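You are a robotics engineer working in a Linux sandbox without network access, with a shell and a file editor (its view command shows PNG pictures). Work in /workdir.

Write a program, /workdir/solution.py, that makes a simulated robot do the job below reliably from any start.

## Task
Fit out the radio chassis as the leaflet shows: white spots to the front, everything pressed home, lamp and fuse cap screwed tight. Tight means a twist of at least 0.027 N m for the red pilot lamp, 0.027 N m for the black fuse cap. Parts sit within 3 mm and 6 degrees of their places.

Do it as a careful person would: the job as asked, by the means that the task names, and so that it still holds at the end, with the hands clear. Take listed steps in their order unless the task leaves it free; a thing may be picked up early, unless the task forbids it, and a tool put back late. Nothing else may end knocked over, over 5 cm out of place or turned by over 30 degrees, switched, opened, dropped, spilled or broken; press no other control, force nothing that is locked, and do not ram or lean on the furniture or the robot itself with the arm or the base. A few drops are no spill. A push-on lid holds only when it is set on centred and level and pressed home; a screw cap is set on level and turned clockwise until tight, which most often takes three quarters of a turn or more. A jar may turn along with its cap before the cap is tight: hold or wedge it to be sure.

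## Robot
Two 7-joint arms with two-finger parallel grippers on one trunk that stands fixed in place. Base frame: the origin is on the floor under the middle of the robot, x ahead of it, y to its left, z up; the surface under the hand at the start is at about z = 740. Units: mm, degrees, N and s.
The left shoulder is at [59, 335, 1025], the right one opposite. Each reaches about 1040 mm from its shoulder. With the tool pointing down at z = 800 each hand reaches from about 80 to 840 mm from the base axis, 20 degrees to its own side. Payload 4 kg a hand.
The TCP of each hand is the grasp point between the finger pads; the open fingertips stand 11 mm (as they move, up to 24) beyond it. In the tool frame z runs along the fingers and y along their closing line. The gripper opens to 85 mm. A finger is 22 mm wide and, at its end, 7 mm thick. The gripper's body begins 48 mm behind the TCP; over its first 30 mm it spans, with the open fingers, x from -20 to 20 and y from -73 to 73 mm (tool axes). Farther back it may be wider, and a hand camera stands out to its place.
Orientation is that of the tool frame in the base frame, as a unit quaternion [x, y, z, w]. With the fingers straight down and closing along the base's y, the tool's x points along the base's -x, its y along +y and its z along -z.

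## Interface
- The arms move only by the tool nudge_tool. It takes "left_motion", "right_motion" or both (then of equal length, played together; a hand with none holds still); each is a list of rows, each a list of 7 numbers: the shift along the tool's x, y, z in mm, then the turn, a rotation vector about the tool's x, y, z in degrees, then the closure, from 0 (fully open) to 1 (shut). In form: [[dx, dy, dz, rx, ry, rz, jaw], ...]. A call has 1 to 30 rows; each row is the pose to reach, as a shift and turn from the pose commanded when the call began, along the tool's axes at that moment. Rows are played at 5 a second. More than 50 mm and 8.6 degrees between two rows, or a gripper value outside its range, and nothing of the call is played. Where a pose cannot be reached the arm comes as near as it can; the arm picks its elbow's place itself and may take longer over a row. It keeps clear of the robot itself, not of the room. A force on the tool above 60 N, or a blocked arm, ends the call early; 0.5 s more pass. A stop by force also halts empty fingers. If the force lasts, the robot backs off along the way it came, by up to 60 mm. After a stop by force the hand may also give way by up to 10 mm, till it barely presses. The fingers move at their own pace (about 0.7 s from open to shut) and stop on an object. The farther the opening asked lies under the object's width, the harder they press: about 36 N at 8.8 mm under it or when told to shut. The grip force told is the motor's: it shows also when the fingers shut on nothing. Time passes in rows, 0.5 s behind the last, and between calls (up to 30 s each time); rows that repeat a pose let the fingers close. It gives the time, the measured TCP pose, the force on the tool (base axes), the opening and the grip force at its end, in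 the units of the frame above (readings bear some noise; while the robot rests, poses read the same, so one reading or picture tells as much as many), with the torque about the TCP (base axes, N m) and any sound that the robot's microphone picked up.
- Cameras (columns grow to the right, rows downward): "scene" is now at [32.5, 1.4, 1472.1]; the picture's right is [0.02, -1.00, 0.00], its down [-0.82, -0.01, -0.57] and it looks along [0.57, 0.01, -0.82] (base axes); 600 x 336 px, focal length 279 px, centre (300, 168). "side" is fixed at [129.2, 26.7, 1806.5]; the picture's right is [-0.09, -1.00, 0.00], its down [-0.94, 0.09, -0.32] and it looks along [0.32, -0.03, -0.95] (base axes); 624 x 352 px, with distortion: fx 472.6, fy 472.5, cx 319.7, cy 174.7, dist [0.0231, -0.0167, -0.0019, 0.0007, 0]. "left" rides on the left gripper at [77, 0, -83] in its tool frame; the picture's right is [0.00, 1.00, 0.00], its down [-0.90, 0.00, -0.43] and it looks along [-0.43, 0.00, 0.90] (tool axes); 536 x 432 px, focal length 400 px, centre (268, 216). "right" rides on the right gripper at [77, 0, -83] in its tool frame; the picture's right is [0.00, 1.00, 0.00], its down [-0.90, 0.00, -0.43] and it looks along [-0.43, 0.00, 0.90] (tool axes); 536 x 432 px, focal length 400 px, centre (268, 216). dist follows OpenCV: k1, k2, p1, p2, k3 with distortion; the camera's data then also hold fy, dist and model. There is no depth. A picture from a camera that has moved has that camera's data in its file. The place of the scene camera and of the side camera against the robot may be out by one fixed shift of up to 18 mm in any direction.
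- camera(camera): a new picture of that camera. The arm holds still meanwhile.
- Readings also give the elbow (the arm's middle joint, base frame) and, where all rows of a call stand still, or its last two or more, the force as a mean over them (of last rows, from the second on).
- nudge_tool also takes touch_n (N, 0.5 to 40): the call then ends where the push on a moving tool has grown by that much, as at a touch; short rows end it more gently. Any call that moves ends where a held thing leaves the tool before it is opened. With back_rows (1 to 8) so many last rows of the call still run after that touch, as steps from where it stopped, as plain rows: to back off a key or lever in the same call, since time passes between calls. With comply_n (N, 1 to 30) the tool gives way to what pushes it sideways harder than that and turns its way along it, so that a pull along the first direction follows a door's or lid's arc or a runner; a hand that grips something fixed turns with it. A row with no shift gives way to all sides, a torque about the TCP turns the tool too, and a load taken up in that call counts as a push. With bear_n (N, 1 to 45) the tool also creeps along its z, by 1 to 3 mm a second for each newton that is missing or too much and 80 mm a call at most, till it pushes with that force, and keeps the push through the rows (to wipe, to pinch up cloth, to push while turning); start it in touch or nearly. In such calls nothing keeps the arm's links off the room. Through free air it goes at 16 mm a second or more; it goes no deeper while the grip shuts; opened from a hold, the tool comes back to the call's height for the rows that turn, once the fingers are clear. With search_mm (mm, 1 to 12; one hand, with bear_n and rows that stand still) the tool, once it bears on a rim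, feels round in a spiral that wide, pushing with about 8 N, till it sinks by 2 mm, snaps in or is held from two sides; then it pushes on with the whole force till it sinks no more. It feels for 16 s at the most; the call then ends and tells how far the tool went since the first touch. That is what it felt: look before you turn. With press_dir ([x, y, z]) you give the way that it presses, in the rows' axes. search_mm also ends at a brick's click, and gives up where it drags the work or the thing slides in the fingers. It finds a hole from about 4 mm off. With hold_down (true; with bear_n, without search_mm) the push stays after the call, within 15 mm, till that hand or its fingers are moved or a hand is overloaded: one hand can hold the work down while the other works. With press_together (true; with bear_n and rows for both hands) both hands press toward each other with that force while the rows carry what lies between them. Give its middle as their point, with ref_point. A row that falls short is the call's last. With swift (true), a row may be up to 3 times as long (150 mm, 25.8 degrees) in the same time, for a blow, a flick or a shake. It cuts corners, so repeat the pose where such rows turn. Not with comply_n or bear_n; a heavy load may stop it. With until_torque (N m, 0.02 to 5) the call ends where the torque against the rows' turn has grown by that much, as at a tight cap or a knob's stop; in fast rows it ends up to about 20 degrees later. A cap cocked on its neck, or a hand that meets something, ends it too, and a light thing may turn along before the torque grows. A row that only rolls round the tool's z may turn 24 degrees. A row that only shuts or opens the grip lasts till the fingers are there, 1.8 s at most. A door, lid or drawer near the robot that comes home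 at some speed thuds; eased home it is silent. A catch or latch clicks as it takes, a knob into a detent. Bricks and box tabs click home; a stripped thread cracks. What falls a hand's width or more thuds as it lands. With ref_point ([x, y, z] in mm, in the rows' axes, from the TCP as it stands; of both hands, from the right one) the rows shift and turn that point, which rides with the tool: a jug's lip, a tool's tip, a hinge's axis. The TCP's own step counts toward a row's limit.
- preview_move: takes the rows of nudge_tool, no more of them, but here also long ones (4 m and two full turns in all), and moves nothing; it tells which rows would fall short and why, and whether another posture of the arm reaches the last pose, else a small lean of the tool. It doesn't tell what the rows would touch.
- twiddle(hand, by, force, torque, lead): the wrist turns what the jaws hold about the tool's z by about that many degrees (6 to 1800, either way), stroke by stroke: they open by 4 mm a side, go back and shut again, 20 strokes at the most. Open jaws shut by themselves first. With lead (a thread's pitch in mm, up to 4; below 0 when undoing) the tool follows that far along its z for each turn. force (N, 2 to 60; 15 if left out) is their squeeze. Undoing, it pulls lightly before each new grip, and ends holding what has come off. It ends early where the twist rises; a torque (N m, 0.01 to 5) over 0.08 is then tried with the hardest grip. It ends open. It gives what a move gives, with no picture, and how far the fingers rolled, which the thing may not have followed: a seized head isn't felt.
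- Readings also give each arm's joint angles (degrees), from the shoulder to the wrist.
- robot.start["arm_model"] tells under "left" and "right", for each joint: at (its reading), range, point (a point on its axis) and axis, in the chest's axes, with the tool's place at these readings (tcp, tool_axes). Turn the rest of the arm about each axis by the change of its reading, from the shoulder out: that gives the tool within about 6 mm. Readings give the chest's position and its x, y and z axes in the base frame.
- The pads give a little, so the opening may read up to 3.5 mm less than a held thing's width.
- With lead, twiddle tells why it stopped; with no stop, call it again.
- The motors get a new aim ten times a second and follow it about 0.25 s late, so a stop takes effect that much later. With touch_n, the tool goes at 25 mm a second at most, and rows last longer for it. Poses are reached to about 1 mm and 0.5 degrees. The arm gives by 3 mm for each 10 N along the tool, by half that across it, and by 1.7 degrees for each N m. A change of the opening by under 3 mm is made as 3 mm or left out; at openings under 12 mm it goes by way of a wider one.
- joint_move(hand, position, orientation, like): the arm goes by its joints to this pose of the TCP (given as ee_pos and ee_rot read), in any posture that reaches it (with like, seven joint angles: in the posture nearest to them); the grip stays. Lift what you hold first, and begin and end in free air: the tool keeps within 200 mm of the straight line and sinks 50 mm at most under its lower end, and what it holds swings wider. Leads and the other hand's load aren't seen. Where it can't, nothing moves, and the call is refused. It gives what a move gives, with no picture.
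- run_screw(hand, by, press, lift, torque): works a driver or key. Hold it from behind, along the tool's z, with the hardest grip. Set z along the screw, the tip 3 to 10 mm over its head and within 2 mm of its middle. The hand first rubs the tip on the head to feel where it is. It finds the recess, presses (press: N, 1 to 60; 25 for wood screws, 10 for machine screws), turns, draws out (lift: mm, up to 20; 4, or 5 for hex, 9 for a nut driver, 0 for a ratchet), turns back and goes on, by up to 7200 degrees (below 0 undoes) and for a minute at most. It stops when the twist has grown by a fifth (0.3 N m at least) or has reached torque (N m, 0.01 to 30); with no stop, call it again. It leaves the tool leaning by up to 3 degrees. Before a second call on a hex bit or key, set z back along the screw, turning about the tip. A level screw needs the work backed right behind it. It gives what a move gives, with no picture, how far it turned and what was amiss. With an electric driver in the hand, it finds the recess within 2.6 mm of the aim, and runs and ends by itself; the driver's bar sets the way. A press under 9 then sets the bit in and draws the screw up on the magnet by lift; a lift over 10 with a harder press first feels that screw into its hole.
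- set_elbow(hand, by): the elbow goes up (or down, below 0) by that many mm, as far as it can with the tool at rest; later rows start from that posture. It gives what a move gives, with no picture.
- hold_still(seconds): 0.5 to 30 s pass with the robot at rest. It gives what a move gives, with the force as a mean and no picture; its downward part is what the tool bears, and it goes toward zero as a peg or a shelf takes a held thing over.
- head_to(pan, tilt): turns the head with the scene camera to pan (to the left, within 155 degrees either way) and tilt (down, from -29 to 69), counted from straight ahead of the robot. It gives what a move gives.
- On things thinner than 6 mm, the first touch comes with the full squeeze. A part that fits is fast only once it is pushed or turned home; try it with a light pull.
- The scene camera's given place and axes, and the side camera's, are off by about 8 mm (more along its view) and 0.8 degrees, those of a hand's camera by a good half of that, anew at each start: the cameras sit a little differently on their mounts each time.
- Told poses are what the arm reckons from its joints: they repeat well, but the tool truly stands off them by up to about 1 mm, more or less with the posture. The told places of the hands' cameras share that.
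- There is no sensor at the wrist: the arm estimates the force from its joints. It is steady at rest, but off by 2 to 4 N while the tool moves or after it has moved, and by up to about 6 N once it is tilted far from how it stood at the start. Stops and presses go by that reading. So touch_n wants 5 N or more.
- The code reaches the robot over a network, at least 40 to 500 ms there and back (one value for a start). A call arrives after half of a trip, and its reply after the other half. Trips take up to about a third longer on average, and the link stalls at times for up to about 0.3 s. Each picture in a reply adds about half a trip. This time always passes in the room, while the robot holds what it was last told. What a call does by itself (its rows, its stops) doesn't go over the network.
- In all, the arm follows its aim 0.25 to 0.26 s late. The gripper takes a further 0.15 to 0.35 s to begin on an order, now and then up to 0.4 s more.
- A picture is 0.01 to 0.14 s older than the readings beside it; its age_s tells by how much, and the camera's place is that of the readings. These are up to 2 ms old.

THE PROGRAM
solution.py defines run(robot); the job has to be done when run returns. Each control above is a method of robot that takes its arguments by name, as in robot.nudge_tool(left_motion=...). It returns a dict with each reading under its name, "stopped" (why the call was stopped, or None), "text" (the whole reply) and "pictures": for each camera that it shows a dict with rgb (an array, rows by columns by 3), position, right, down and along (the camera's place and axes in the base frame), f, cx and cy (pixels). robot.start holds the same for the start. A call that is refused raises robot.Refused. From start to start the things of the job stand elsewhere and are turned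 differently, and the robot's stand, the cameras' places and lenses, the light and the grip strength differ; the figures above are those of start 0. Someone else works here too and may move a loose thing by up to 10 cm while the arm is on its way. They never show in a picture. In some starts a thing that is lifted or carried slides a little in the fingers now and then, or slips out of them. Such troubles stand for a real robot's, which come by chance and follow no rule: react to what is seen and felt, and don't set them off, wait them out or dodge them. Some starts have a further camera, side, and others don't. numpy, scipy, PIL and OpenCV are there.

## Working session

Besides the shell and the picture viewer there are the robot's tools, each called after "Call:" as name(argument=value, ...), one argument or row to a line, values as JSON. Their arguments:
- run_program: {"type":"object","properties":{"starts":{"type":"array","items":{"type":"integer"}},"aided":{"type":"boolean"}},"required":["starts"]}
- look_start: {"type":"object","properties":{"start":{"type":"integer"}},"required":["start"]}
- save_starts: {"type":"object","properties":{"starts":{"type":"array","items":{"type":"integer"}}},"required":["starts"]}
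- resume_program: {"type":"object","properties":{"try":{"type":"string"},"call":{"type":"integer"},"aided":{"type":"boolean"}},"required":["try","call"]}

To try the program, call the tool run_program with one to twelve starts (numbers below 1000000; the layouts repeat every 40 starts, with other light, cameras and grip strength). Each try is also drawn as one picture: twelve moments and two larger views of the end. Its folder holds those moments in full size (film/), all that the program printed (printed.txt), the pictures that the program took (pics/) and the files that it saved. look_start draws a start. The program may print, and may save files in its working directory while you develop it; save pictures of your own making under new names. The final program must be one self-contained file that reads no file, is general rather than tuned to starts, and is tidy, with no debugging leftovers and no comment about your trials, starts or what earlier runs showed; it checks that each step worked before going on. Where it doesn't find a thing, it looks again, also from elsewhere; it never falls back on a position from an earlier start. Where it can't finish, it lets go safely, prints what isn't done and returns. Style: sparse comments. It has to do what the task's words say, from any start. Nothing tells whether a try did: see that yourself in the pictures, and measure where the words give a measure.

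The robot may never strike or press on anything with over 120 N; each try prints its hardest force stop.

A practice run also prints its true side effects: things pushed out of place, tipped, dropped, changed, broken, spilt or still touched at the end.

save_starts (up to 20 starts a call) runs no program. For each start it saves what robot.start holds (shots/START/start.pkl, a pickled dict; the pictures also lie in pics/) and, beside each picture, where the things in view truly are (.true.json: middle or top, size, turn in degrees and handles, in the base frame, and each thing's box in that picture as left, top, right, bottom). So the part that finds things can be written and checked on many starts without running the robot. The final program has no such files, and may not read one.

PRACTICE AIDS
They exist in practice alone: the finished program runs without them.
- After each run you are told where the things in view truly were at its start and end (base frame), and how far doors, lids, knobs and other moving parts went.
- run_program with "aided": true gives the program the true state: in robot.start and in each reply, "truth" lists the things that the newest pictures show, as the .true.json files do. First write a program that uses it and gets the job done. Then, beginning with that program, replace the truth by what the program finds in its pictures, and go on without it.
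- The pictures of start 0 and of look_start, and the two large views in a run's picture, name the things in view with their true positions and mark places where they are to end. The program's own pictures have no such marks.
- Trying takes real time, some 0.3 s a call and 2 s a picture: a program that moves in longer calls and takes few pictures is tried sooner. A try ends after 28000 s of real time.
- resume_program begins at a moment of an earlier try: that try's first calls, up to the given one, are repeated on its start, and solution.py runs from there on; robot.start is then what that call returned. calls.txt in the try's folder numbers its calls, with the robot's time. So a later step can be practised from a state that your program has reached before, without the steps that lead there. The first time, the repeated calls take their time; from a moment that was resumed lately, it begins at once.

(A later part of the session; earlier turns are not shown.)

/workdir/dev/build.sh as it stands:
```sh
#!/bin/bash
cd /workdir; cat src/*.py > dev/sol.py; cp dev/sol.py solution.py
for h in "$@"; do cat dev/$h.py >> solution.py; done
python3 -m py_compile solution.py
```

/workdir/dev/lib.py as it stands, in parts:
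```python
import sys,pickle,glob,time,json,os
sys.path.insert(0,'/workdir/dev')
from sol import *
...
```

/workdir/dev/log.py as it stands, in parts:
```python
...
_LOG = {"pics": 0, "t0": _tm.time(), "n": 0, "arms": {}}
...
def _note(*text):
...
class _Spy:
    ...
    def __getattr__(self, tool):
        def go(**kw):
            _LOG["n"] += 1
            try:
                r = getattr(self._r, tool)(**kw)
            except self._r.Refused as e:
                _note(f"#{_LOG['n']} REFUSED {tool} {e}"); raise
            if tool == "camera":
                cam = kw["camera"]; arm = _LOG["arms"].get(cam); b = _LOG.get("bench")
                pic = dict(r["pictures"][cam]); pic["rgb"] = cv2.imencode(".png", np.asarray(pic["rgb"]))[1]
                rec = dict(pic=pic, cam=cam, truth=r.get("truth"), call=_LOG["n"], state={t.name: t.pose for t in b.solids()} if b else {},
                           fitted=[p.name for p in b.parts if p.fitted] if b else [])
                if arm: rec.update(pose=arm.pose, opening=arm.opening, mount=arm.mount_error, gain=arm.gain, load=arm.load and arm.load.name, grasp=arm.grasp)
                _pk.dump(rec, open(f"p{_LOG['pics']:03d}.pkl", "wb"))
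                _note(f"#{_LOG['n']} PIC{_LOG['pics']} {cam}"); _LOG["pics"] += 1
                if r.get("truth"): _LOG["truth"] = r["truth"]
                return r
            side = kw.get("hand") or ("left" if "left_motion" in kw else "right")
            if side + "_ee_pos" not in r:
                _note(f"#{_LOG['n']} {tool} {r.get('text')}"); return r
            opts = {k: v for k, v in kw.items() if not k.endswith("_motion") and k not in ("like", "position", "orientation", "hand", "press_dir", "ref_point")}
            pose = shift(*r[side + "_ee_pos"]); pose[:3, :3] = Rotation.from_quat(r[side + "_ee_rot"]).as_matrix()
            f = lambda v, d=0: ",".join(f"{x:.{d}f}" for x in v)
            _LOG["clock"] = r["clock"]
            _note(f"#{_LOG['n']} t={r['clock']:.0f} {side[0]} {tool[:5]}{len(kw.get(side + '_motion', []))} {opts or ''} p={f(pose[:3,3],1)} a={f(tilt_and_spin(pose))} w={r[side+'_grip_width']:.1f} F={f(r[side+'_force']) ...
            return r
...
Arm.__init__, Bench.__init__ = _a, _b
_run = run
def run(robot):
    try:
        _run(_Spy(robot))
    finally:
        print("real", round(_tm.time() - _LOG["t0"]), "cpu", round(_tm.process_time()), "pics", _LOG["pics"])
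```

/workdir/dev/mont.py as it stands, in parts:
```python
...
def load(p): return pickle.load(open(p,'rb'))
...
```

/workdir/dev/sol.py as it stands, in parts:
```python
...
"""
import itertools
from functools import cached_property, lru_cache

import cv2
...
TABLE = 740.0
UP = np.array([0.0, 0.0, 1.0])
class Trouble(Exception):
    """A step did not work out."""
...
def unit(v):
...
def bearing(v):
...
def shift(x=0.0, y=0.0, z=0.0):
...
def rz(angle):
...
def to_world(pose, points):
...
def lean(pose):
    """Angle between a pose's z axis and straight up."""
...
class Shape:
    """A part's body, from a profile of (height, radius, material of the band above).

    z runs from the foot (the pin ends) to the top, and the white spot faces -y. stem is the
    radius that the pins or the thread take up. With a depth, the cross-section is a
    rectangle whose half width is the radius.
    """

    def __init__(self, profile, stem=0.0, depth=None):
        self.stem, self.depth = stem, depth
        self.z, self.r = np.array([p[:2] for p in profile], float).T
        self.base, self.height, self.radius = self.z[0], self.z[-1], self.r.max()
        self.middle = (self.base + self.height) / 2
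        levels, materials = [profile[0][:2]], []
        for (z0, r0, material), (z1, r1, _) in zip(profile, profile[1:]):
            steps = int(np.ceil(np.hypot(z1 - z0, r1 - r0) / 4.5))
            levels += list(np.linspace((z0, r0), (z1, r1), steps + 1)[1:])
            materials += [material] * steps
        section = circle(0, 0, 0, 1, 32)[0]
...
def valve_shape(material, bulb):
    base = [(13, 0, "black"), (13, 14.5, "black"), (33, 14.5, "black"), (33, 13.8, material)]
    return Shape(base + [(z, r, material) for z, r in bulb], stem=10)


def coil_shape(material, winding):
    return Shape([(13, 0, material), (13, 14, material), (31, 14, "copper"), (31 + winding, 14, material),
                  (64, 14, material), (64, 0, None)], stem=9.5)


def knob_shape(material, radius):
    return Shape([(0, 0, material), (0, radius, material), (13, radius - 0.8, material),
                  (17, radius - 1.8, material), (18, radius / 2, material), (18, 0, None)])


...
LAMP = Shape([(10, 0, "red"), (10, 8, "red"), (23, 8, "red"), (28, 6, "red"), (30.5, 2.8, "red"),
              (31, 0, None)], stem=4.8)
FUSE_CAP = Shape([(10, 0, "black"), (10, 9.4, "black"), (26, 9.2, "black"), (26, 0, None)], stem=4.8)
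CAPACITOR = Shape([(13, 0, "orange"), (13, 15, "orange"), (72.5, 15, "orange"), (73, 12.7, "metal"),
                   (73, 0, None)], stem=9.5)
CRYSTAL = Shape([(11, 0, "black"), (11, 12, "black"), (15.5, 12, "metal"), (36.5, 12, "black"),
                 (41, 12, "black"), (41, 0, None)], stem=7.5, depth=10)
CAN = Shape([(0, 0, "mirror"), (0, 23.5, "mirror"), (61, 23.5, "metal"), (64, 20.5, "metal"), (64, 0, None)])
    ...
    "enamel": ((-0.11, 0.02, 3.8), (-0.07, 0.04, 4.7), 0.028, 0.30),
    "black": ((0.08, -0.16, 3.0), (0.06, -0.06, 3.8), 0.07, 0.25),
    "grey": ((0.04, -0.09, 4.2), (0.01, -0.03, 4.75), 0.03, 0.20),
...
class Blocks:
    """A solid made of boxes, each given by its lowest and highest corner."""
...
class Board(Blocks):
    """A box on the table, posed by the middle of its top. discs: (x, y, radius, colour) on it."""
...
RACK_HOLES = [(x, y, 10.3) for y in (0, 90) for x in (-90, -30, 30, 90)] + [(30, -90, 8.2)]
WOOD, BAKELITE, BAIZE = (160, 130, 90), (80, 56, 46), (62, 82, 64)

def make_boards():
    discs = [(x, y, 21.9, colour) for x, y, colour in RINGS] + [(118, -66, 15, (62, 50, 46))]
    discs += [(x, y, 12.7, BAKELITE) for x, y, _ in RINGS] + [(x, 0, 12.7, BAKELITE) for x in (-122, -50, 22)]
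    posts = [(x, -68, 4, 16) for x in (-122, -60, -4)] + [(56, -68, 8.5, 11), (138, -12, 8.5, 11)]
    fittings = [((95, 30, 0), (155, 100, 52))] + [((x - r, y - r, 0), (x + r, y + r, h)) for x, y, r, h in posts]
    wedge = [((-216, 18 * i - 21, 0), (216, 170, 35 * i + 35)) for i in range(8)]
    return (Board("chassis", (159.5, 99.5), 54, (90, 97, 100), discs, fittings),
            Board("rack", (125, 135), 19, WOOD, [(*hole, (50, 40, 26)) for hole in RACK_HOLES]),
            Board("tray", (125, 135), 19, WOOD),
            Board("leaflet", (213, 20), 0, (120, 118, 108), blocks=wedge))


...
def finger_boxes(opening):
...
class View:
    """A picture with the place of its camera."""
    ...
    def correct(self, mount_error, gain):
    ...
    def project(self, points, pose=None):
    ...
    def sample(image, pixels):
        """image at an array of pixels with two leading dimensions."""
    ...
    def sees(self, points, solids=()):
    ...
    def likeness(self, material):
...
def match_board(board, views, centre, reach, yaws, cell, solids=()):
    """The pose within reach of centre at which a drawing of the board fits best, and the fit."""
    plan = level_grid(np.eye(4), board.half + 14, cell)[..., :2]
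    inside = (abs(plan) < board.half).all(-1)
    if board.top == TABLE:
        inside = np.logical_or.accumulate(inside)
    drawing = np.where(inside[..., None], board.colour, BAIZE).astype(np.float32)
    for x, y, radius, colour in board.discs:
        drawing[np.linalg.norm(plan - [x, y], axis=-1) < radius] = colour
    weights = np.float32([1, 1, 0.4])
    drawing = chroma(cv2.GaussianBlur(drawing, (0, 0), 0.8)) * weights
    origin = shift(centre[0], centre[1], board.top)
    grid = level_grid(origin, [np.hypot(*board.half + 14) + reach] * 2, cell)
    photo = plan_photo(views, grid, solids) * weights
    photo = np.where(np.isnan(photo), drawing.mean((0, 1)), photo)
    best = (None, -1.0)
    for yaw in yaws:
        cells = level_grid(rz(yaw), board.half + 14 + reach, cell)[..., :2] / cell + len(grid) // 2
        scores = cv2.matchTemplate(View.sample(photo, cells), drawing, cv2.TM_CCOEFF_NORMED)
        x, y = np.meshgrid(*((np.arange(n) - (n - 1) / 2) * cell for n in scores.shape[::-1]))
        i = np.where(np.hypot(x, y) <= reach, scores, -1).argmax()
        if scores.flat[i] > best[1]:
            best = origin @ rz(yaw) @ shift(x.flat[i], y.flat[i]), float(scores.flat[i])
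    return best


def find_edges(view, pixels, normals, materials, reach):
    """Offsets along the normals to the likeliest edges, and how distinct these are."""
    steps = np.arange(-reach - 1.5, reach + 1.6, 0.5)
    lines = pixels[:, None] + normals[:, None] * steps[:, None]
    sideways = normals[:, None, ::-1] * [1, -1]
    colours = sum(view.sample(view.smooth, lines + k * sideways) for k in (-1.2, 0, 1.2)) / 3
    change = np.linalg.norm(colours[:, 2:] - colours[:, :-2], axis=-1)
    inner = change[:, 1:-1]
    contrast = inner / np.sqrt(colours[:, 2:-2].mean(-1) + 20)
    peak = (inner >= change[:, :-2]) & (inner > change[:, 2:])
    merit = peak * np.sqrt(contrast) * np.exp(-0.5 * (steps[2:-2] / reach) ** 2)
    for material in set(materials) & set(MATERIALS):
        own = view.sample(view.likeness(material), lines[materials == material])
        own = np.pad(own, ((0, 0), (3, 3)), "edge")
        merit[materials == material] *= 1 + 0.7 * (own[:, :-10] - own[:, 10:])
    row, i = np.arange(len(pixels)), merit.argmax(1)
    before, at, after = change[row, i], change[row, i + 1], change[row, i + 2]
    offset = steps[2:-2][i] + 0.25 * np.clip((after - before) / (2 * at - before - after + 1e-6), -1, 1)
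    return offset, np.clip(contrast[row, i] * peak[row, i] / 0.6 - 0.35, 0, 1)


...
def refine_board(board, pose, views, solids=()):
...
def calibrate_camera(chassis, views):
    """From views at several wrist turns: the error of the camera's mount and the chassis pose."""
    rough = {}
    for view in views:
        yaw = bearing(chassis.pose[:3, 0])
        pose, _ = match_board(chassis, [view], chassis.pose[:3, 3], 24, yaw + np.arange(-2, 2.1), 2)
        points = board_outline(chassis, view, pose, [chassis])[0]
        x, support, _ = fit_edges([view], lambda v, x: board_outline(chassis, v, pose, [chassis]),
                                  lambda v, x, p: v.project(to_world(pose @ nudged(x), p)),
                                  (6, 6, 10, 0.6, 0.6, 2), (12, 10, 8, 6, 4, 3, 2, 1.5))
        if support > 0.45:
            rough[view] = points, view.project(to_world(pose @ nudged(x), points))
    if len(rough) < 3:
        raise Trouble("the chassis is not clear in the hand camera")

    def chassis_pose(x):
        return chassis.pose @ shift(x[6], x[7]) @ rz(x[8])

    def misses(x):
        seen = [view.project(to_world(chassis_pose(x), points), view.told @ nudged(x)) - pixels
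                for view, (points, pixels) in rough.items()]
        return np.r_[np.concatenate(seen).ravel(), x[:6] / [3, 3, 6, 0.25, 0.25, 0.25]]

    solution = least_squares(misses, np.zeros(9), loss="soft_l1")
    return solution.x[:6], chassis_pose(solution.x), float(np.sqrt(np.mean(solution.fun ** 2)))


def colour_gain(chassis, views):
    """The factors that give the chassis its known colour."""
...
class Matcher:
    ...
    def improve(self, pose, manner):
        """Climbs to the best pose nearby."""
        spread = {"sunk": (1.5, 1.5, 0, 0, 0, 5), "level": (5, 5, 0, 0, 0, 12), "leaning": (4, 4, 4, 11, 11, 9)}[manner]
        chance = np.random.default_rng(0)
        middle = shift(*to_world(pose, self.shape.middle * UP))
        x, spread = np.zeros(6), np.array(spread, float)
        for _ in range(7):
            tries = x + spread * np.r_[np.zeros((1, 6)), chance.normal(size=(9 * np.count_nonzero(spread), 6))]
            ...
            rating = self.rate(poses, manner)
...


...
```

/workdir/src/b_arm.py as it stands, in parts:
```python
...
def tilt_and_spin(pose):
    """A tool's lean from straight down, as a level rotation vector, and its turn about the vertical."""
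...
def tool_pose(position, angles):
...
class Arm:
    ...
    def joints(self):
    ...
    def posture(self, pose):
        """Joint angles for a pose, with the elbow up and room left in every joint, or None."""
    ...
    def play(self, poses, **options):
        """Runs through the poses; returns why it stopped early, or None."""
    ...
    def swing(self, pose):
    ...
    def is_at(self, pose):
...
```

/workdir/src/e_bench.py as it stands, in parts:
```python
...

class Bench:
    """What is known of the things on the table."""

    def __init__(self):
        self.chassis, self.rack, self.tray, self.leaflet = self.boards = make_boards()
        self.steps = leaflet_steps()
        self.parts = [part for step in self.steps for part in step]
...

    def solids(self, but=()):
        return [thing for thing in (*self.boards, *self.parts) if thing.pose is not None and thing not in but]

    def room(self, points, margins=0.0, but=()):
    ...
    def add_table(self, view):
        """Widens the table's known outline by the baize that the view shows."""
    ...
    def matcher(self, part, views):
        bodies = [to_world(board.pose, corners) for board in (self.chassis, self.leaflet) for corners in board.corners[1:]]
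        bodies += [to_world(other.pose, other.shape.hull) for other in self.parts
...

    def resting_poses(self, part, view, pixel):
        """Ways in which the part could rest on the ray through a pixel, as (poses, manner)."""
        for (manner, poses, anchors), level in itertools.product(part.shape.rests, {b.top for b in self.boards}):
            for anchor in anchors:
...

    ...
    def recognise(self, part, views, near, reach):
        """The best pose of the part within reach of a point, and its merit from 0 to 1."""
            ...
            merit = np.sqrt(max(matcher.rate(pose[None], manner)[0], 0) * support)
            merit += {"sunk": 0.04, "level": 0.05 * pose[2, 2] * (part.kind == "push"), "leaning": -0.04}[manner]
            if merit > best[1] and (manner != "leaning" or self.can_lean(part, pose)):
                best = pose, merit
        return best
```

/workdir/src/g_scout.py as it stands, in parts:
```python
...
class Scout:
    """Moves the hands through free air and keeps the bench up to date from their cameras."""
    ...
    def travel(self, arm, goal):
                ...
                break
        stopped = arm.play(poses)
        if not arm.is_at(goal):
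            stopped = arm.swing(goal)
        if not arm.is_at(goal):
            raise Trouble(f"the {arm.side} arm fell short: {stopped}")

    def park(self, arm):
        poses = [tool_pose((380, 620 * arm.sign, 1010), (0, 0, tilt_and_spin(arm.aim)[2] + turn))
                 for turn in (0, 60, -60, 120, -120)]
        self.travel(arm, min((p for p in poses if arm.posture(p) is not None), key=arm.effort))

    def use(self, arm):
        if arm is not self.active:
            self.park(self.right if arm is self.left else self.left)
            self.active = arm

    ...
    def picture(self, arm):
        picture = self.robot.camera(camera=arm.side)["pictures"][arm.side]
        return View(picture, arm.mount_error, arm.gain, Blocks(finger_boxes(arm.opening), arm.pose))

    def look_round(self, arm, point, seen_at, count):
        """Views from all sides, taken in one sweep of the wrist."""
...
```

```bash
cd /workdir && cat > dev/ed.py <<'EOF'
def sub(path, old, new, n=1):
    p='/workdir/'+(path if '/' in path else 'src/'+path+'.py'); s=open(p).read()
    assert s.count(old)>=1, ('missing', path, old[:60])
    assert n==0 or s.count(old)==n, ('count', s.count(old), path, old[:60])
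    open(p,'w').write(s.replace(old,new))
def span(path, start, end, new):
    p='/workdir/'+(path if '/' in path else 'src/'+path+'.py'); s=open(p).read()
    i=s.index(start); j=s.index(end,i+1) if end else len(s)
    open(p,'w').write(s[:i]+new+s[j:])
EOF
git init -q . 2>/dev/null; printf 'runs/\nshots/\npics/\nstart0/\n__pycache__\n*.pkl\n' > .gitignore; git add -A >/dev/null 2>&1; git -c user.name=a -c user.email=a@b commit -qm "perception" ; 
python3 - <<'EOF'
import sys; sys.path.insert(0,'dev')
from ed import *
sub('a_model','import itertools\n','import itertools\nfrom collections import namedtuple\n')
sub('a_model','''    z runs from the foot (the pin ends) to the top, and the white spot faces -y. stem is the
    radius that the pins or the thread take up. With a depth, the cross-section is a
    rectangle whose half width is the radius.
    """

    def __init__(self, profile, stem=0.0, depth=None):
        self.stem, self.depth = stem, depth
''','''    z runs from the foot (the pin ends) to the top, and the white spot faces -y. grips are the
    heights at which it can be taken, the best first. stem is the radius that the pins or the
    thread take up. With a depth, the cross-section is a rectangle whose half width is the radius.
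    """

    def __init__(self, profile, grips, stem=0.0, depth=None):
        self.grips, self.stem, self.depth = grips, stem, depth
''')
sub('a_model','for z, r in bulb], stem=10)','for z, r in bulb], (bulb[1][0] + 2, 26), stem=10)')
sub('a_model','(64, 14, material), (64, 0, None)], stem=9.5)','(64, 14, material), (64, 0, None)], (48, 58, 34, 20), stem=9.5)')
sub('a_model','(18, radius / 2, material), (18, 0, None)])','(18, radius / 2, material), (18, 0, None)], (13,))')
sub('a_model','(31, 0, None)], stem=4.8)','(31, 0, None)], (23,), stem=4.8)')
sub('a_model','(26, 0, None)], stem=4.8)','(26, 0, None)], (23,), stem=4.8)')
sub('a_model','(73, 0, None)], stem=9.5)','(73, 0, None)], (54, 66, 38, 22), stem=9.5)')
sub('a_model','(41, 0, None)], stem=7.5, depth=10)','(41, 0, None)], (30, 38, 20), stem=7.5, depth=10)')
sub('a_model','''    wedge = [((-216, 18 * i - 21, 0), (216, 170, 35 * i + 35)) for i in range(8)]
''','')
sub('a_model','''            Board("tray", (125, 135), 19, WOOD),
            Board("leaflet", (213, 20), 0, (120, 118, 108), blocks=wedge))
''','''            Board("tray", (125, 135), 19, WOOD))


def make_leaflet():
    """The leaflet's stand, posed by the middle of the sheet's lower edge."""
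    half, depth, height = LEAFLET_CORNER
    return Blocks([((-half - 6, depth * i / 8 - 3, 0), (half + 6, depth + 45, height * (i + 1) / 8 + 4))
                   for i in range(8)])
''')
sub('a_model','WOOD, BAKELITE, BAIZE =','LEAFLET_CORNER = np.array([211, 147, 267])\nWOOD, BAKELITE, BAIZE =')
sub('a_model','''    "black": (''','''    "paper": ((0.03, -0.09, 4.6), (0.03, -0.09, 5.3), 0.05, 0.25),
    "black": (''')
sub('c_view','''    if board.top == TABLE:
        inside = np.logical_or.accumulate(inside)
''','')
sub('c_view','''def find_edges(''','''def find_leaflet(views, chassis):
    """The pose behind the chassis at which there is paper inside the sheet's rim and none outside."""
    run = np.linspace(0.05, 0.95, 12)
    rim = np.array([point for t in run for point in ((1, t, 1, 0), (-1, t, -1, 0), (2 * t - 1, 1, 0, 1),
                                                     (2 * t - 1, 0, 0, -1))])
    points, outward = rim[:, [0, 1, 1]] * LEAFLET_CORNER, unit(rim[:, [2, 3, 3]] * LEAFLET_CORNER)
    pose = shift(chassis.pose[0, 3] + 180, chassis.pose[1, 3], TABLE) @ rz(-90)
    for step, count, margin in ((14, 12, 12), (4, 5, 5), (1.5, 3, 3)):
        cells = np.arange(-count, count + 1) * step
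        poses = np.array([pose @ shift(x, y) @ rz(turn) for x in cells for y in cells for turn in cells[::2] / 5])
        score = 0.0
        for view in views:
            inner, outer = ((points + side * outward) @ poses[:, :3, :3].transpose(0, 2, 1) + poses[:, None, :3, 3]
                            for side in (-margin, margin))
            paper = [view.sample(view.likeness("paper"), view.project(side)) for side in (inner, outer)]
            score += ((paper[0] - paper[1]) * view.sees(inner, [chassis]) * view.sees(outer, [chassis])).sum(1)
        pose = poses[score.argmax()]
    return pose


def find_edges(''')
sub('e_bench','''        self.chassis, self.rack, self.tray, self.leaflet = self.boards = make_boards()
''','''        self.chassis, self.rack, self.tray = self.boards = make_boards()
        self.leaflet = make_leaflet()
''')
sub('e_bench','''        return [thing for thing in (*self.boards, *self.parts) if thing.pose is not None and thing not in but]
''','''        things = (*self.boards, self.leaflet, *self.parts)
        return [thing for thing in things if thing.pose is not None and thing not in but]
''')
sub('e_bench','{b.top for b in self.boards}','{TABLE, *(b.top for b in self.boards)}')
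sub('e_bench','''bodies = [to_world(board.pose, corners) for board in (self.chassis, self.leaflet) for corners in board.corners[1:]]''',
'''bodies = [*to_world(self.chassis.pose, self.chassis.corners[1:]), *to_world(self.leaflet.pose, self.leaflet.corners)]''')
sub('d_find','"sunk": (1.5, 1.5, 0, 0, 0, 5)','"sunk": (2, 2, 0, 0, 0, 6)')
sub('e_bench','''            merit += {"sunk": 0.04, "level": 0.05 * pose[2, 2] * (part.kind == "push"), "leaning": -0.04}[manner]
''','''            merit += {"sunk": 0.04, "level": 0.05 * pose[2, 2] * (part.kind == "push"), "leaning": -0.04}[manner]
            merit -= 0.1 * (pose[2, 2] < -0.9) + 0.15 * np.linalg.norm((pose[:3, 3] - near)[:2] / reach) ** 4
''')
open('src/g_scout.py','a').write('''
    def overview(self):
        """Places the boards roughly from the head camera."""
        bench = self.bench
        for pan, tilt in ((0, 55), (0, 42), (25, 50), (-25, 50), (0, 68)):
            self.robot.head_to(pan=pan, tilt=tilt)
            scene = View(self.robot.camera(camera="scene")["pictures"]["scene"])
            pose, fit = match_board(bench.chassis, [scene], (560, 0), 350, range(0, 360, 5), 6)
            sides = [match_board(bench.tray, [scene], pose[:3, 3] + [0, y, 0], 230, range(0, 180, 6), 6)
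                     for y in (330, -330)]
            if fit > 0.42 and min(fit for _, fit in sides) > 0.3:
                bench.chassis.pose, bench.rack.pose, bench.tray.pose = pose, sides[0][0], sides[1][0]
                scene.correct(np.zeros(6), colour_gain(bench.chassis, [scene]))
                bench.leaflet.pose = find_leaflet([scene], bench.chassis)
                return
        raise Trouble("the chassis, the rack and the tray are not in sight")

    def calibrate(self, arm):
        """Finds, on the chassis, how the hand camera sits on its mount and how it renders colours."""
        chassis = self.bench.chassis
        for height in (150, 175, 130):
            before = chassis.pose
            views = self.look_round(arm, before[:3, 3], (0, 0, height), 4)
            views += self.look_round(arm, before[:3, 3], (-90, 0, height + 70), 2)
            yaws = bearing(before[:3, 0]) + np.arange(-12, 13, 2)
            chassis.pose, _ = match_board(chassis, views, before[:3, 3], 130, yaws, 3)
            mount_error, chassis.pose, miss = calibrate_camera(chassis, views)
            if miss < 0.8:
                for view in views:
                    view.correct(mount_error, arm.gain)
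                arm.mount_error, arm.gain = mount_error, colour_gain(chassis, views)
                return
        raise Trouble(f"the chassis is not clear in the {arm.side} hand's camera")

    def sweep(self, arm, board, count):
        """Looks over the rack or the tray, places it exactly and returns the views."""
        bench, views = self.bench, []
        for height in (290, 250, 320):
            views += self.look_round(arm, board.pose[:3, 3], (0, 0, height), count)
            yaws = bearing(board.pose[:3, 0]) + np.add.outer(np.arange(0, 360, 90), np.arange(-10, 11, 2)).ravel()
            pose, _ = match_board(board, views, board.pose[:3, 3], 80, yaws, 3, [bench.chassis])
            board.pose, support, _ = refine_board(board, pose, views, [bench.chassis])
            if support > 0.4:
                return views
        raise Trouble(f"the {board.name} is not clear in the {arm.side} hand's camera")

    def survey(self):
        bench = self.bench
        for arm in self.arms:
            self.park(arm)
        self.overview()
        rough = bench.chassis.pose
        plugs = [part for part in bench.parts if part.kind == "plug"]
        others = [part for part in bench.parts if part.kind != "plug"]
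        for arm, board, count, parts, reach in ((self.left, bench.rack, 6, plugs, 400),
                                                (self.right, bench.tray, 3, others, 260)):
            self.calibrate(arm)
            views = self.sweep(arm, board, count)
            bench.identify(parts, views, board.pose[:3, 3], reach)
        bench.leaflet.pose = shift(*np.clip((bench.chassis.pose - rough)[:2, 3], -30, 30)) @ bench.leaflet.pose
''')
sub('g_scout','''        return View(picture, arm.mount_error, arm.gain, Blocks(finger_boxes(arm.opening), arm.pose))
''','''        view = View(picture, arm.mount_error, arm.gain, Blocks(finger_boxes(arm.opening), arm.pose))
        if arm.mount_error.any():
            self.bench.add_table(view)
        return view
''')
sub('c_view','''        raise Trouble("the chassis is not clear in the hand camera")
''','''        return np.zeros(6), chassis.pose, np.inf
''')
open('src/e_bench.py','a').write('''
    def identify(self, parts, views, near, reach):
        """Places those of the parts that the views show; the easy ones go first and mask the rest."""
        for part in sorted(parts, key=lambda part: (EASE.index(part.colour), -part.shape.height)):
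            pose, merit = self.recognise(part, views, near, reach)
            if merit > 0.35:
                part.pose, part.spot_known = pose, part.period != 360
''')
sub('e_bench','class Bench:','''EASE = ("metal", "red", "blue", "green", "yellow", "gold", "orange", "cream", "brown", "grey", "black")


class Bench:''')
span('g_scout','        stopped = arm.play(poses)','    def park','''        stopped = arm.play(poses)
        if not arm.is_at(goal):
            stopped = arm.swing(goal)
        if not arm.is_at(goal):
            raise Trouble(f"the {arm.side} arm fell short: {stopped}")

''')
span('g_scout','    def park','    def use','''    def park(self, arm):
        poses = [tool_pose((380, 620 * arm.sign, 1010), (0, 0, tilt_and_spin(arm.aim)[2] + turn))
                 for turn in (0, 60, -60, 120, -120)]
        goal = min((pose for pose in poses if arm.posture(pose) is not None), key=arm.effort)
        self.travel(arm, goal)
        if arm.is_twisted():
            arm.swing(goal)

''')
open('src/b_arm.py','a').write('''
    def is_twisted(self):
        """Whether the upper arm has wound so far round that straight moves would run into its limits."""
        return self.joints[1] < -10 or abs(self.joints[2]) > 80
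''')
sub('dev/log.py','state={t.name: t.pose for t in b.solids()}','state={getattr(t, "name", "leaflet"): t.pose for t in b.solids()}')
sub('dev/log.py','''_run = run
''','''_NM = {'black fuse cap':'fuse cap','red pilot lamp':'pilot lamp','tuning knob':'tuning knob','small radio knob':'volume knob','black crystal holder':'crystal','orange capacitor':'capacitor','green plug-in coil':'green coil','yellow plug-in coil':'yellow coil','blue plug-in coil':'blue coil','screening can':'can over the green coil','red radio valve':'red valve','gold radio valve':'gold valve','grey radio valve':'grey valve','clear radio valve':'clear valve'}
def _err(part, pose):
    if pose is None or "truth" not in _LOG: return ""
    P = {p.name: p for p in _LOG["bench"].parts}; c = to_world(pose, UP * part.shape.height / 2)
    tt = [x for x in _LOG["truth"] if x["name"] in _NM and P[_NM[x["name"]]].shape is part.shape]
    if not tt: return "T?"
    x = min(tt, key=lambda x: np.linalg.norm(c - x["centre"]))
    return f"err={(c - x['centre']).round(1)} tilt={lean(pose):.0f}/{x['tilt']} yaw={bearing(pose[:3, 0]):.0f}/{x.get('yaw')}"
def _hook(cls, name, after):
    if not hasattr(cls, name): return
    inner = getattr(cls, name)
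    def outer(*a, **k):
        t = _tm.process_time(); r = inner(*a, **k)
        text = after(r, *a, **k)
        if text: _note("   ", name, text, f"({_tm.process_time() - t:.1f}s)")
        return r
    setattr(cls, name, outer)
_hook(Bench, "recognise", lambda r, b, part, views, *a, **k: f"{part.name} n={len(views)} merit={r[1]:.2f} " + (f"at={r[0][:3,3].round()} lean={lean(r[0]):.0f} " if r[0] is not None else "") + _err(part, r[0]))
_cal = calibrate_camera
def calibrate_camera(*a):
    r = _cal(*a); _note("    calibrate", r[0].round(2), r[1][:2, 3].round(1), round(bearing(r[1][:3, 0]), 2), round(r[2], 2)); return r
_run = run
''')
open('dev/collect.py','w').write('''

def run(robot):
    s = Scout(robot); s.survey(); b = s.bench
    _pk.dump(dict(poses=[t.pose for t in (*b.boards, b.leaflet, *b.parts)], table=b.table), open("bench.pkl", "wb"))
    print([p.name for p in b.parts if p.pose is None])
''')
EOF
python3 -c "
import json,glob
print(json.load(open(glob.glob('shots/0/pics/*scene.true.json')[0]))[:2] if isinstance(json.load(open(glob.glob('shots/0/pics/*scene.true.json')[0])),list) else str(json.load(open(glob.glob('shots/0/pics/*scene.true.json')[0])))[:900])"; ./dev/build.sh collect log
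```

```text
{'time_s': 0.0, 'things': [{'name': 'radio chassis', 'centre': [526.0, -46.0, 793.0], 'size': [320.0, 200.0, 106.0], 'yaw': -91.0, 'tilt': 0, 'foot_top_z': [740.0, 846.0], 'box': [265, 136, 380, 207]}, {'name': 'black fuse cap', 'centre': [479.0, -396.0, 762.0], 'size': [19.0, 19.0, 26.0], 'yaw': -92.0, 'tilt': 0, 'foot_top_z': [749.0, 775.0], 'box': [436, 185, 445, 193]}, {'name': 'red pilot lamp', 'centre': [482.0, -316.0, 764.0], 'size': [16.0, 16.0, 31.0], 'yaw': -92.0, 'tilt': 0, 'foot_top_z': [749.0, 780.0], 'box': [410, 184, 417, 191]}, {'name': 'tuning knob', 'centre': [401.0, -353.0, 768.0], 'size': [38.0, 38.0, 18.0], 'yaw': -92.0, 'tilt': 0, 'foot_top_z': [759.0, 777.0], 'box': [425, 206, 440, 220]}, {'name': 'small radio knob', 'centre': [404.0, -273.0, 768.0], 'size': [26.0, 26.0, 18.0], 'yaw': -92.0, 'tilt': 0, 'foot_top_z': [759.0, 777.0], 'box': [398, 206, 409, 216]}, {'nbash: git: command not found
```

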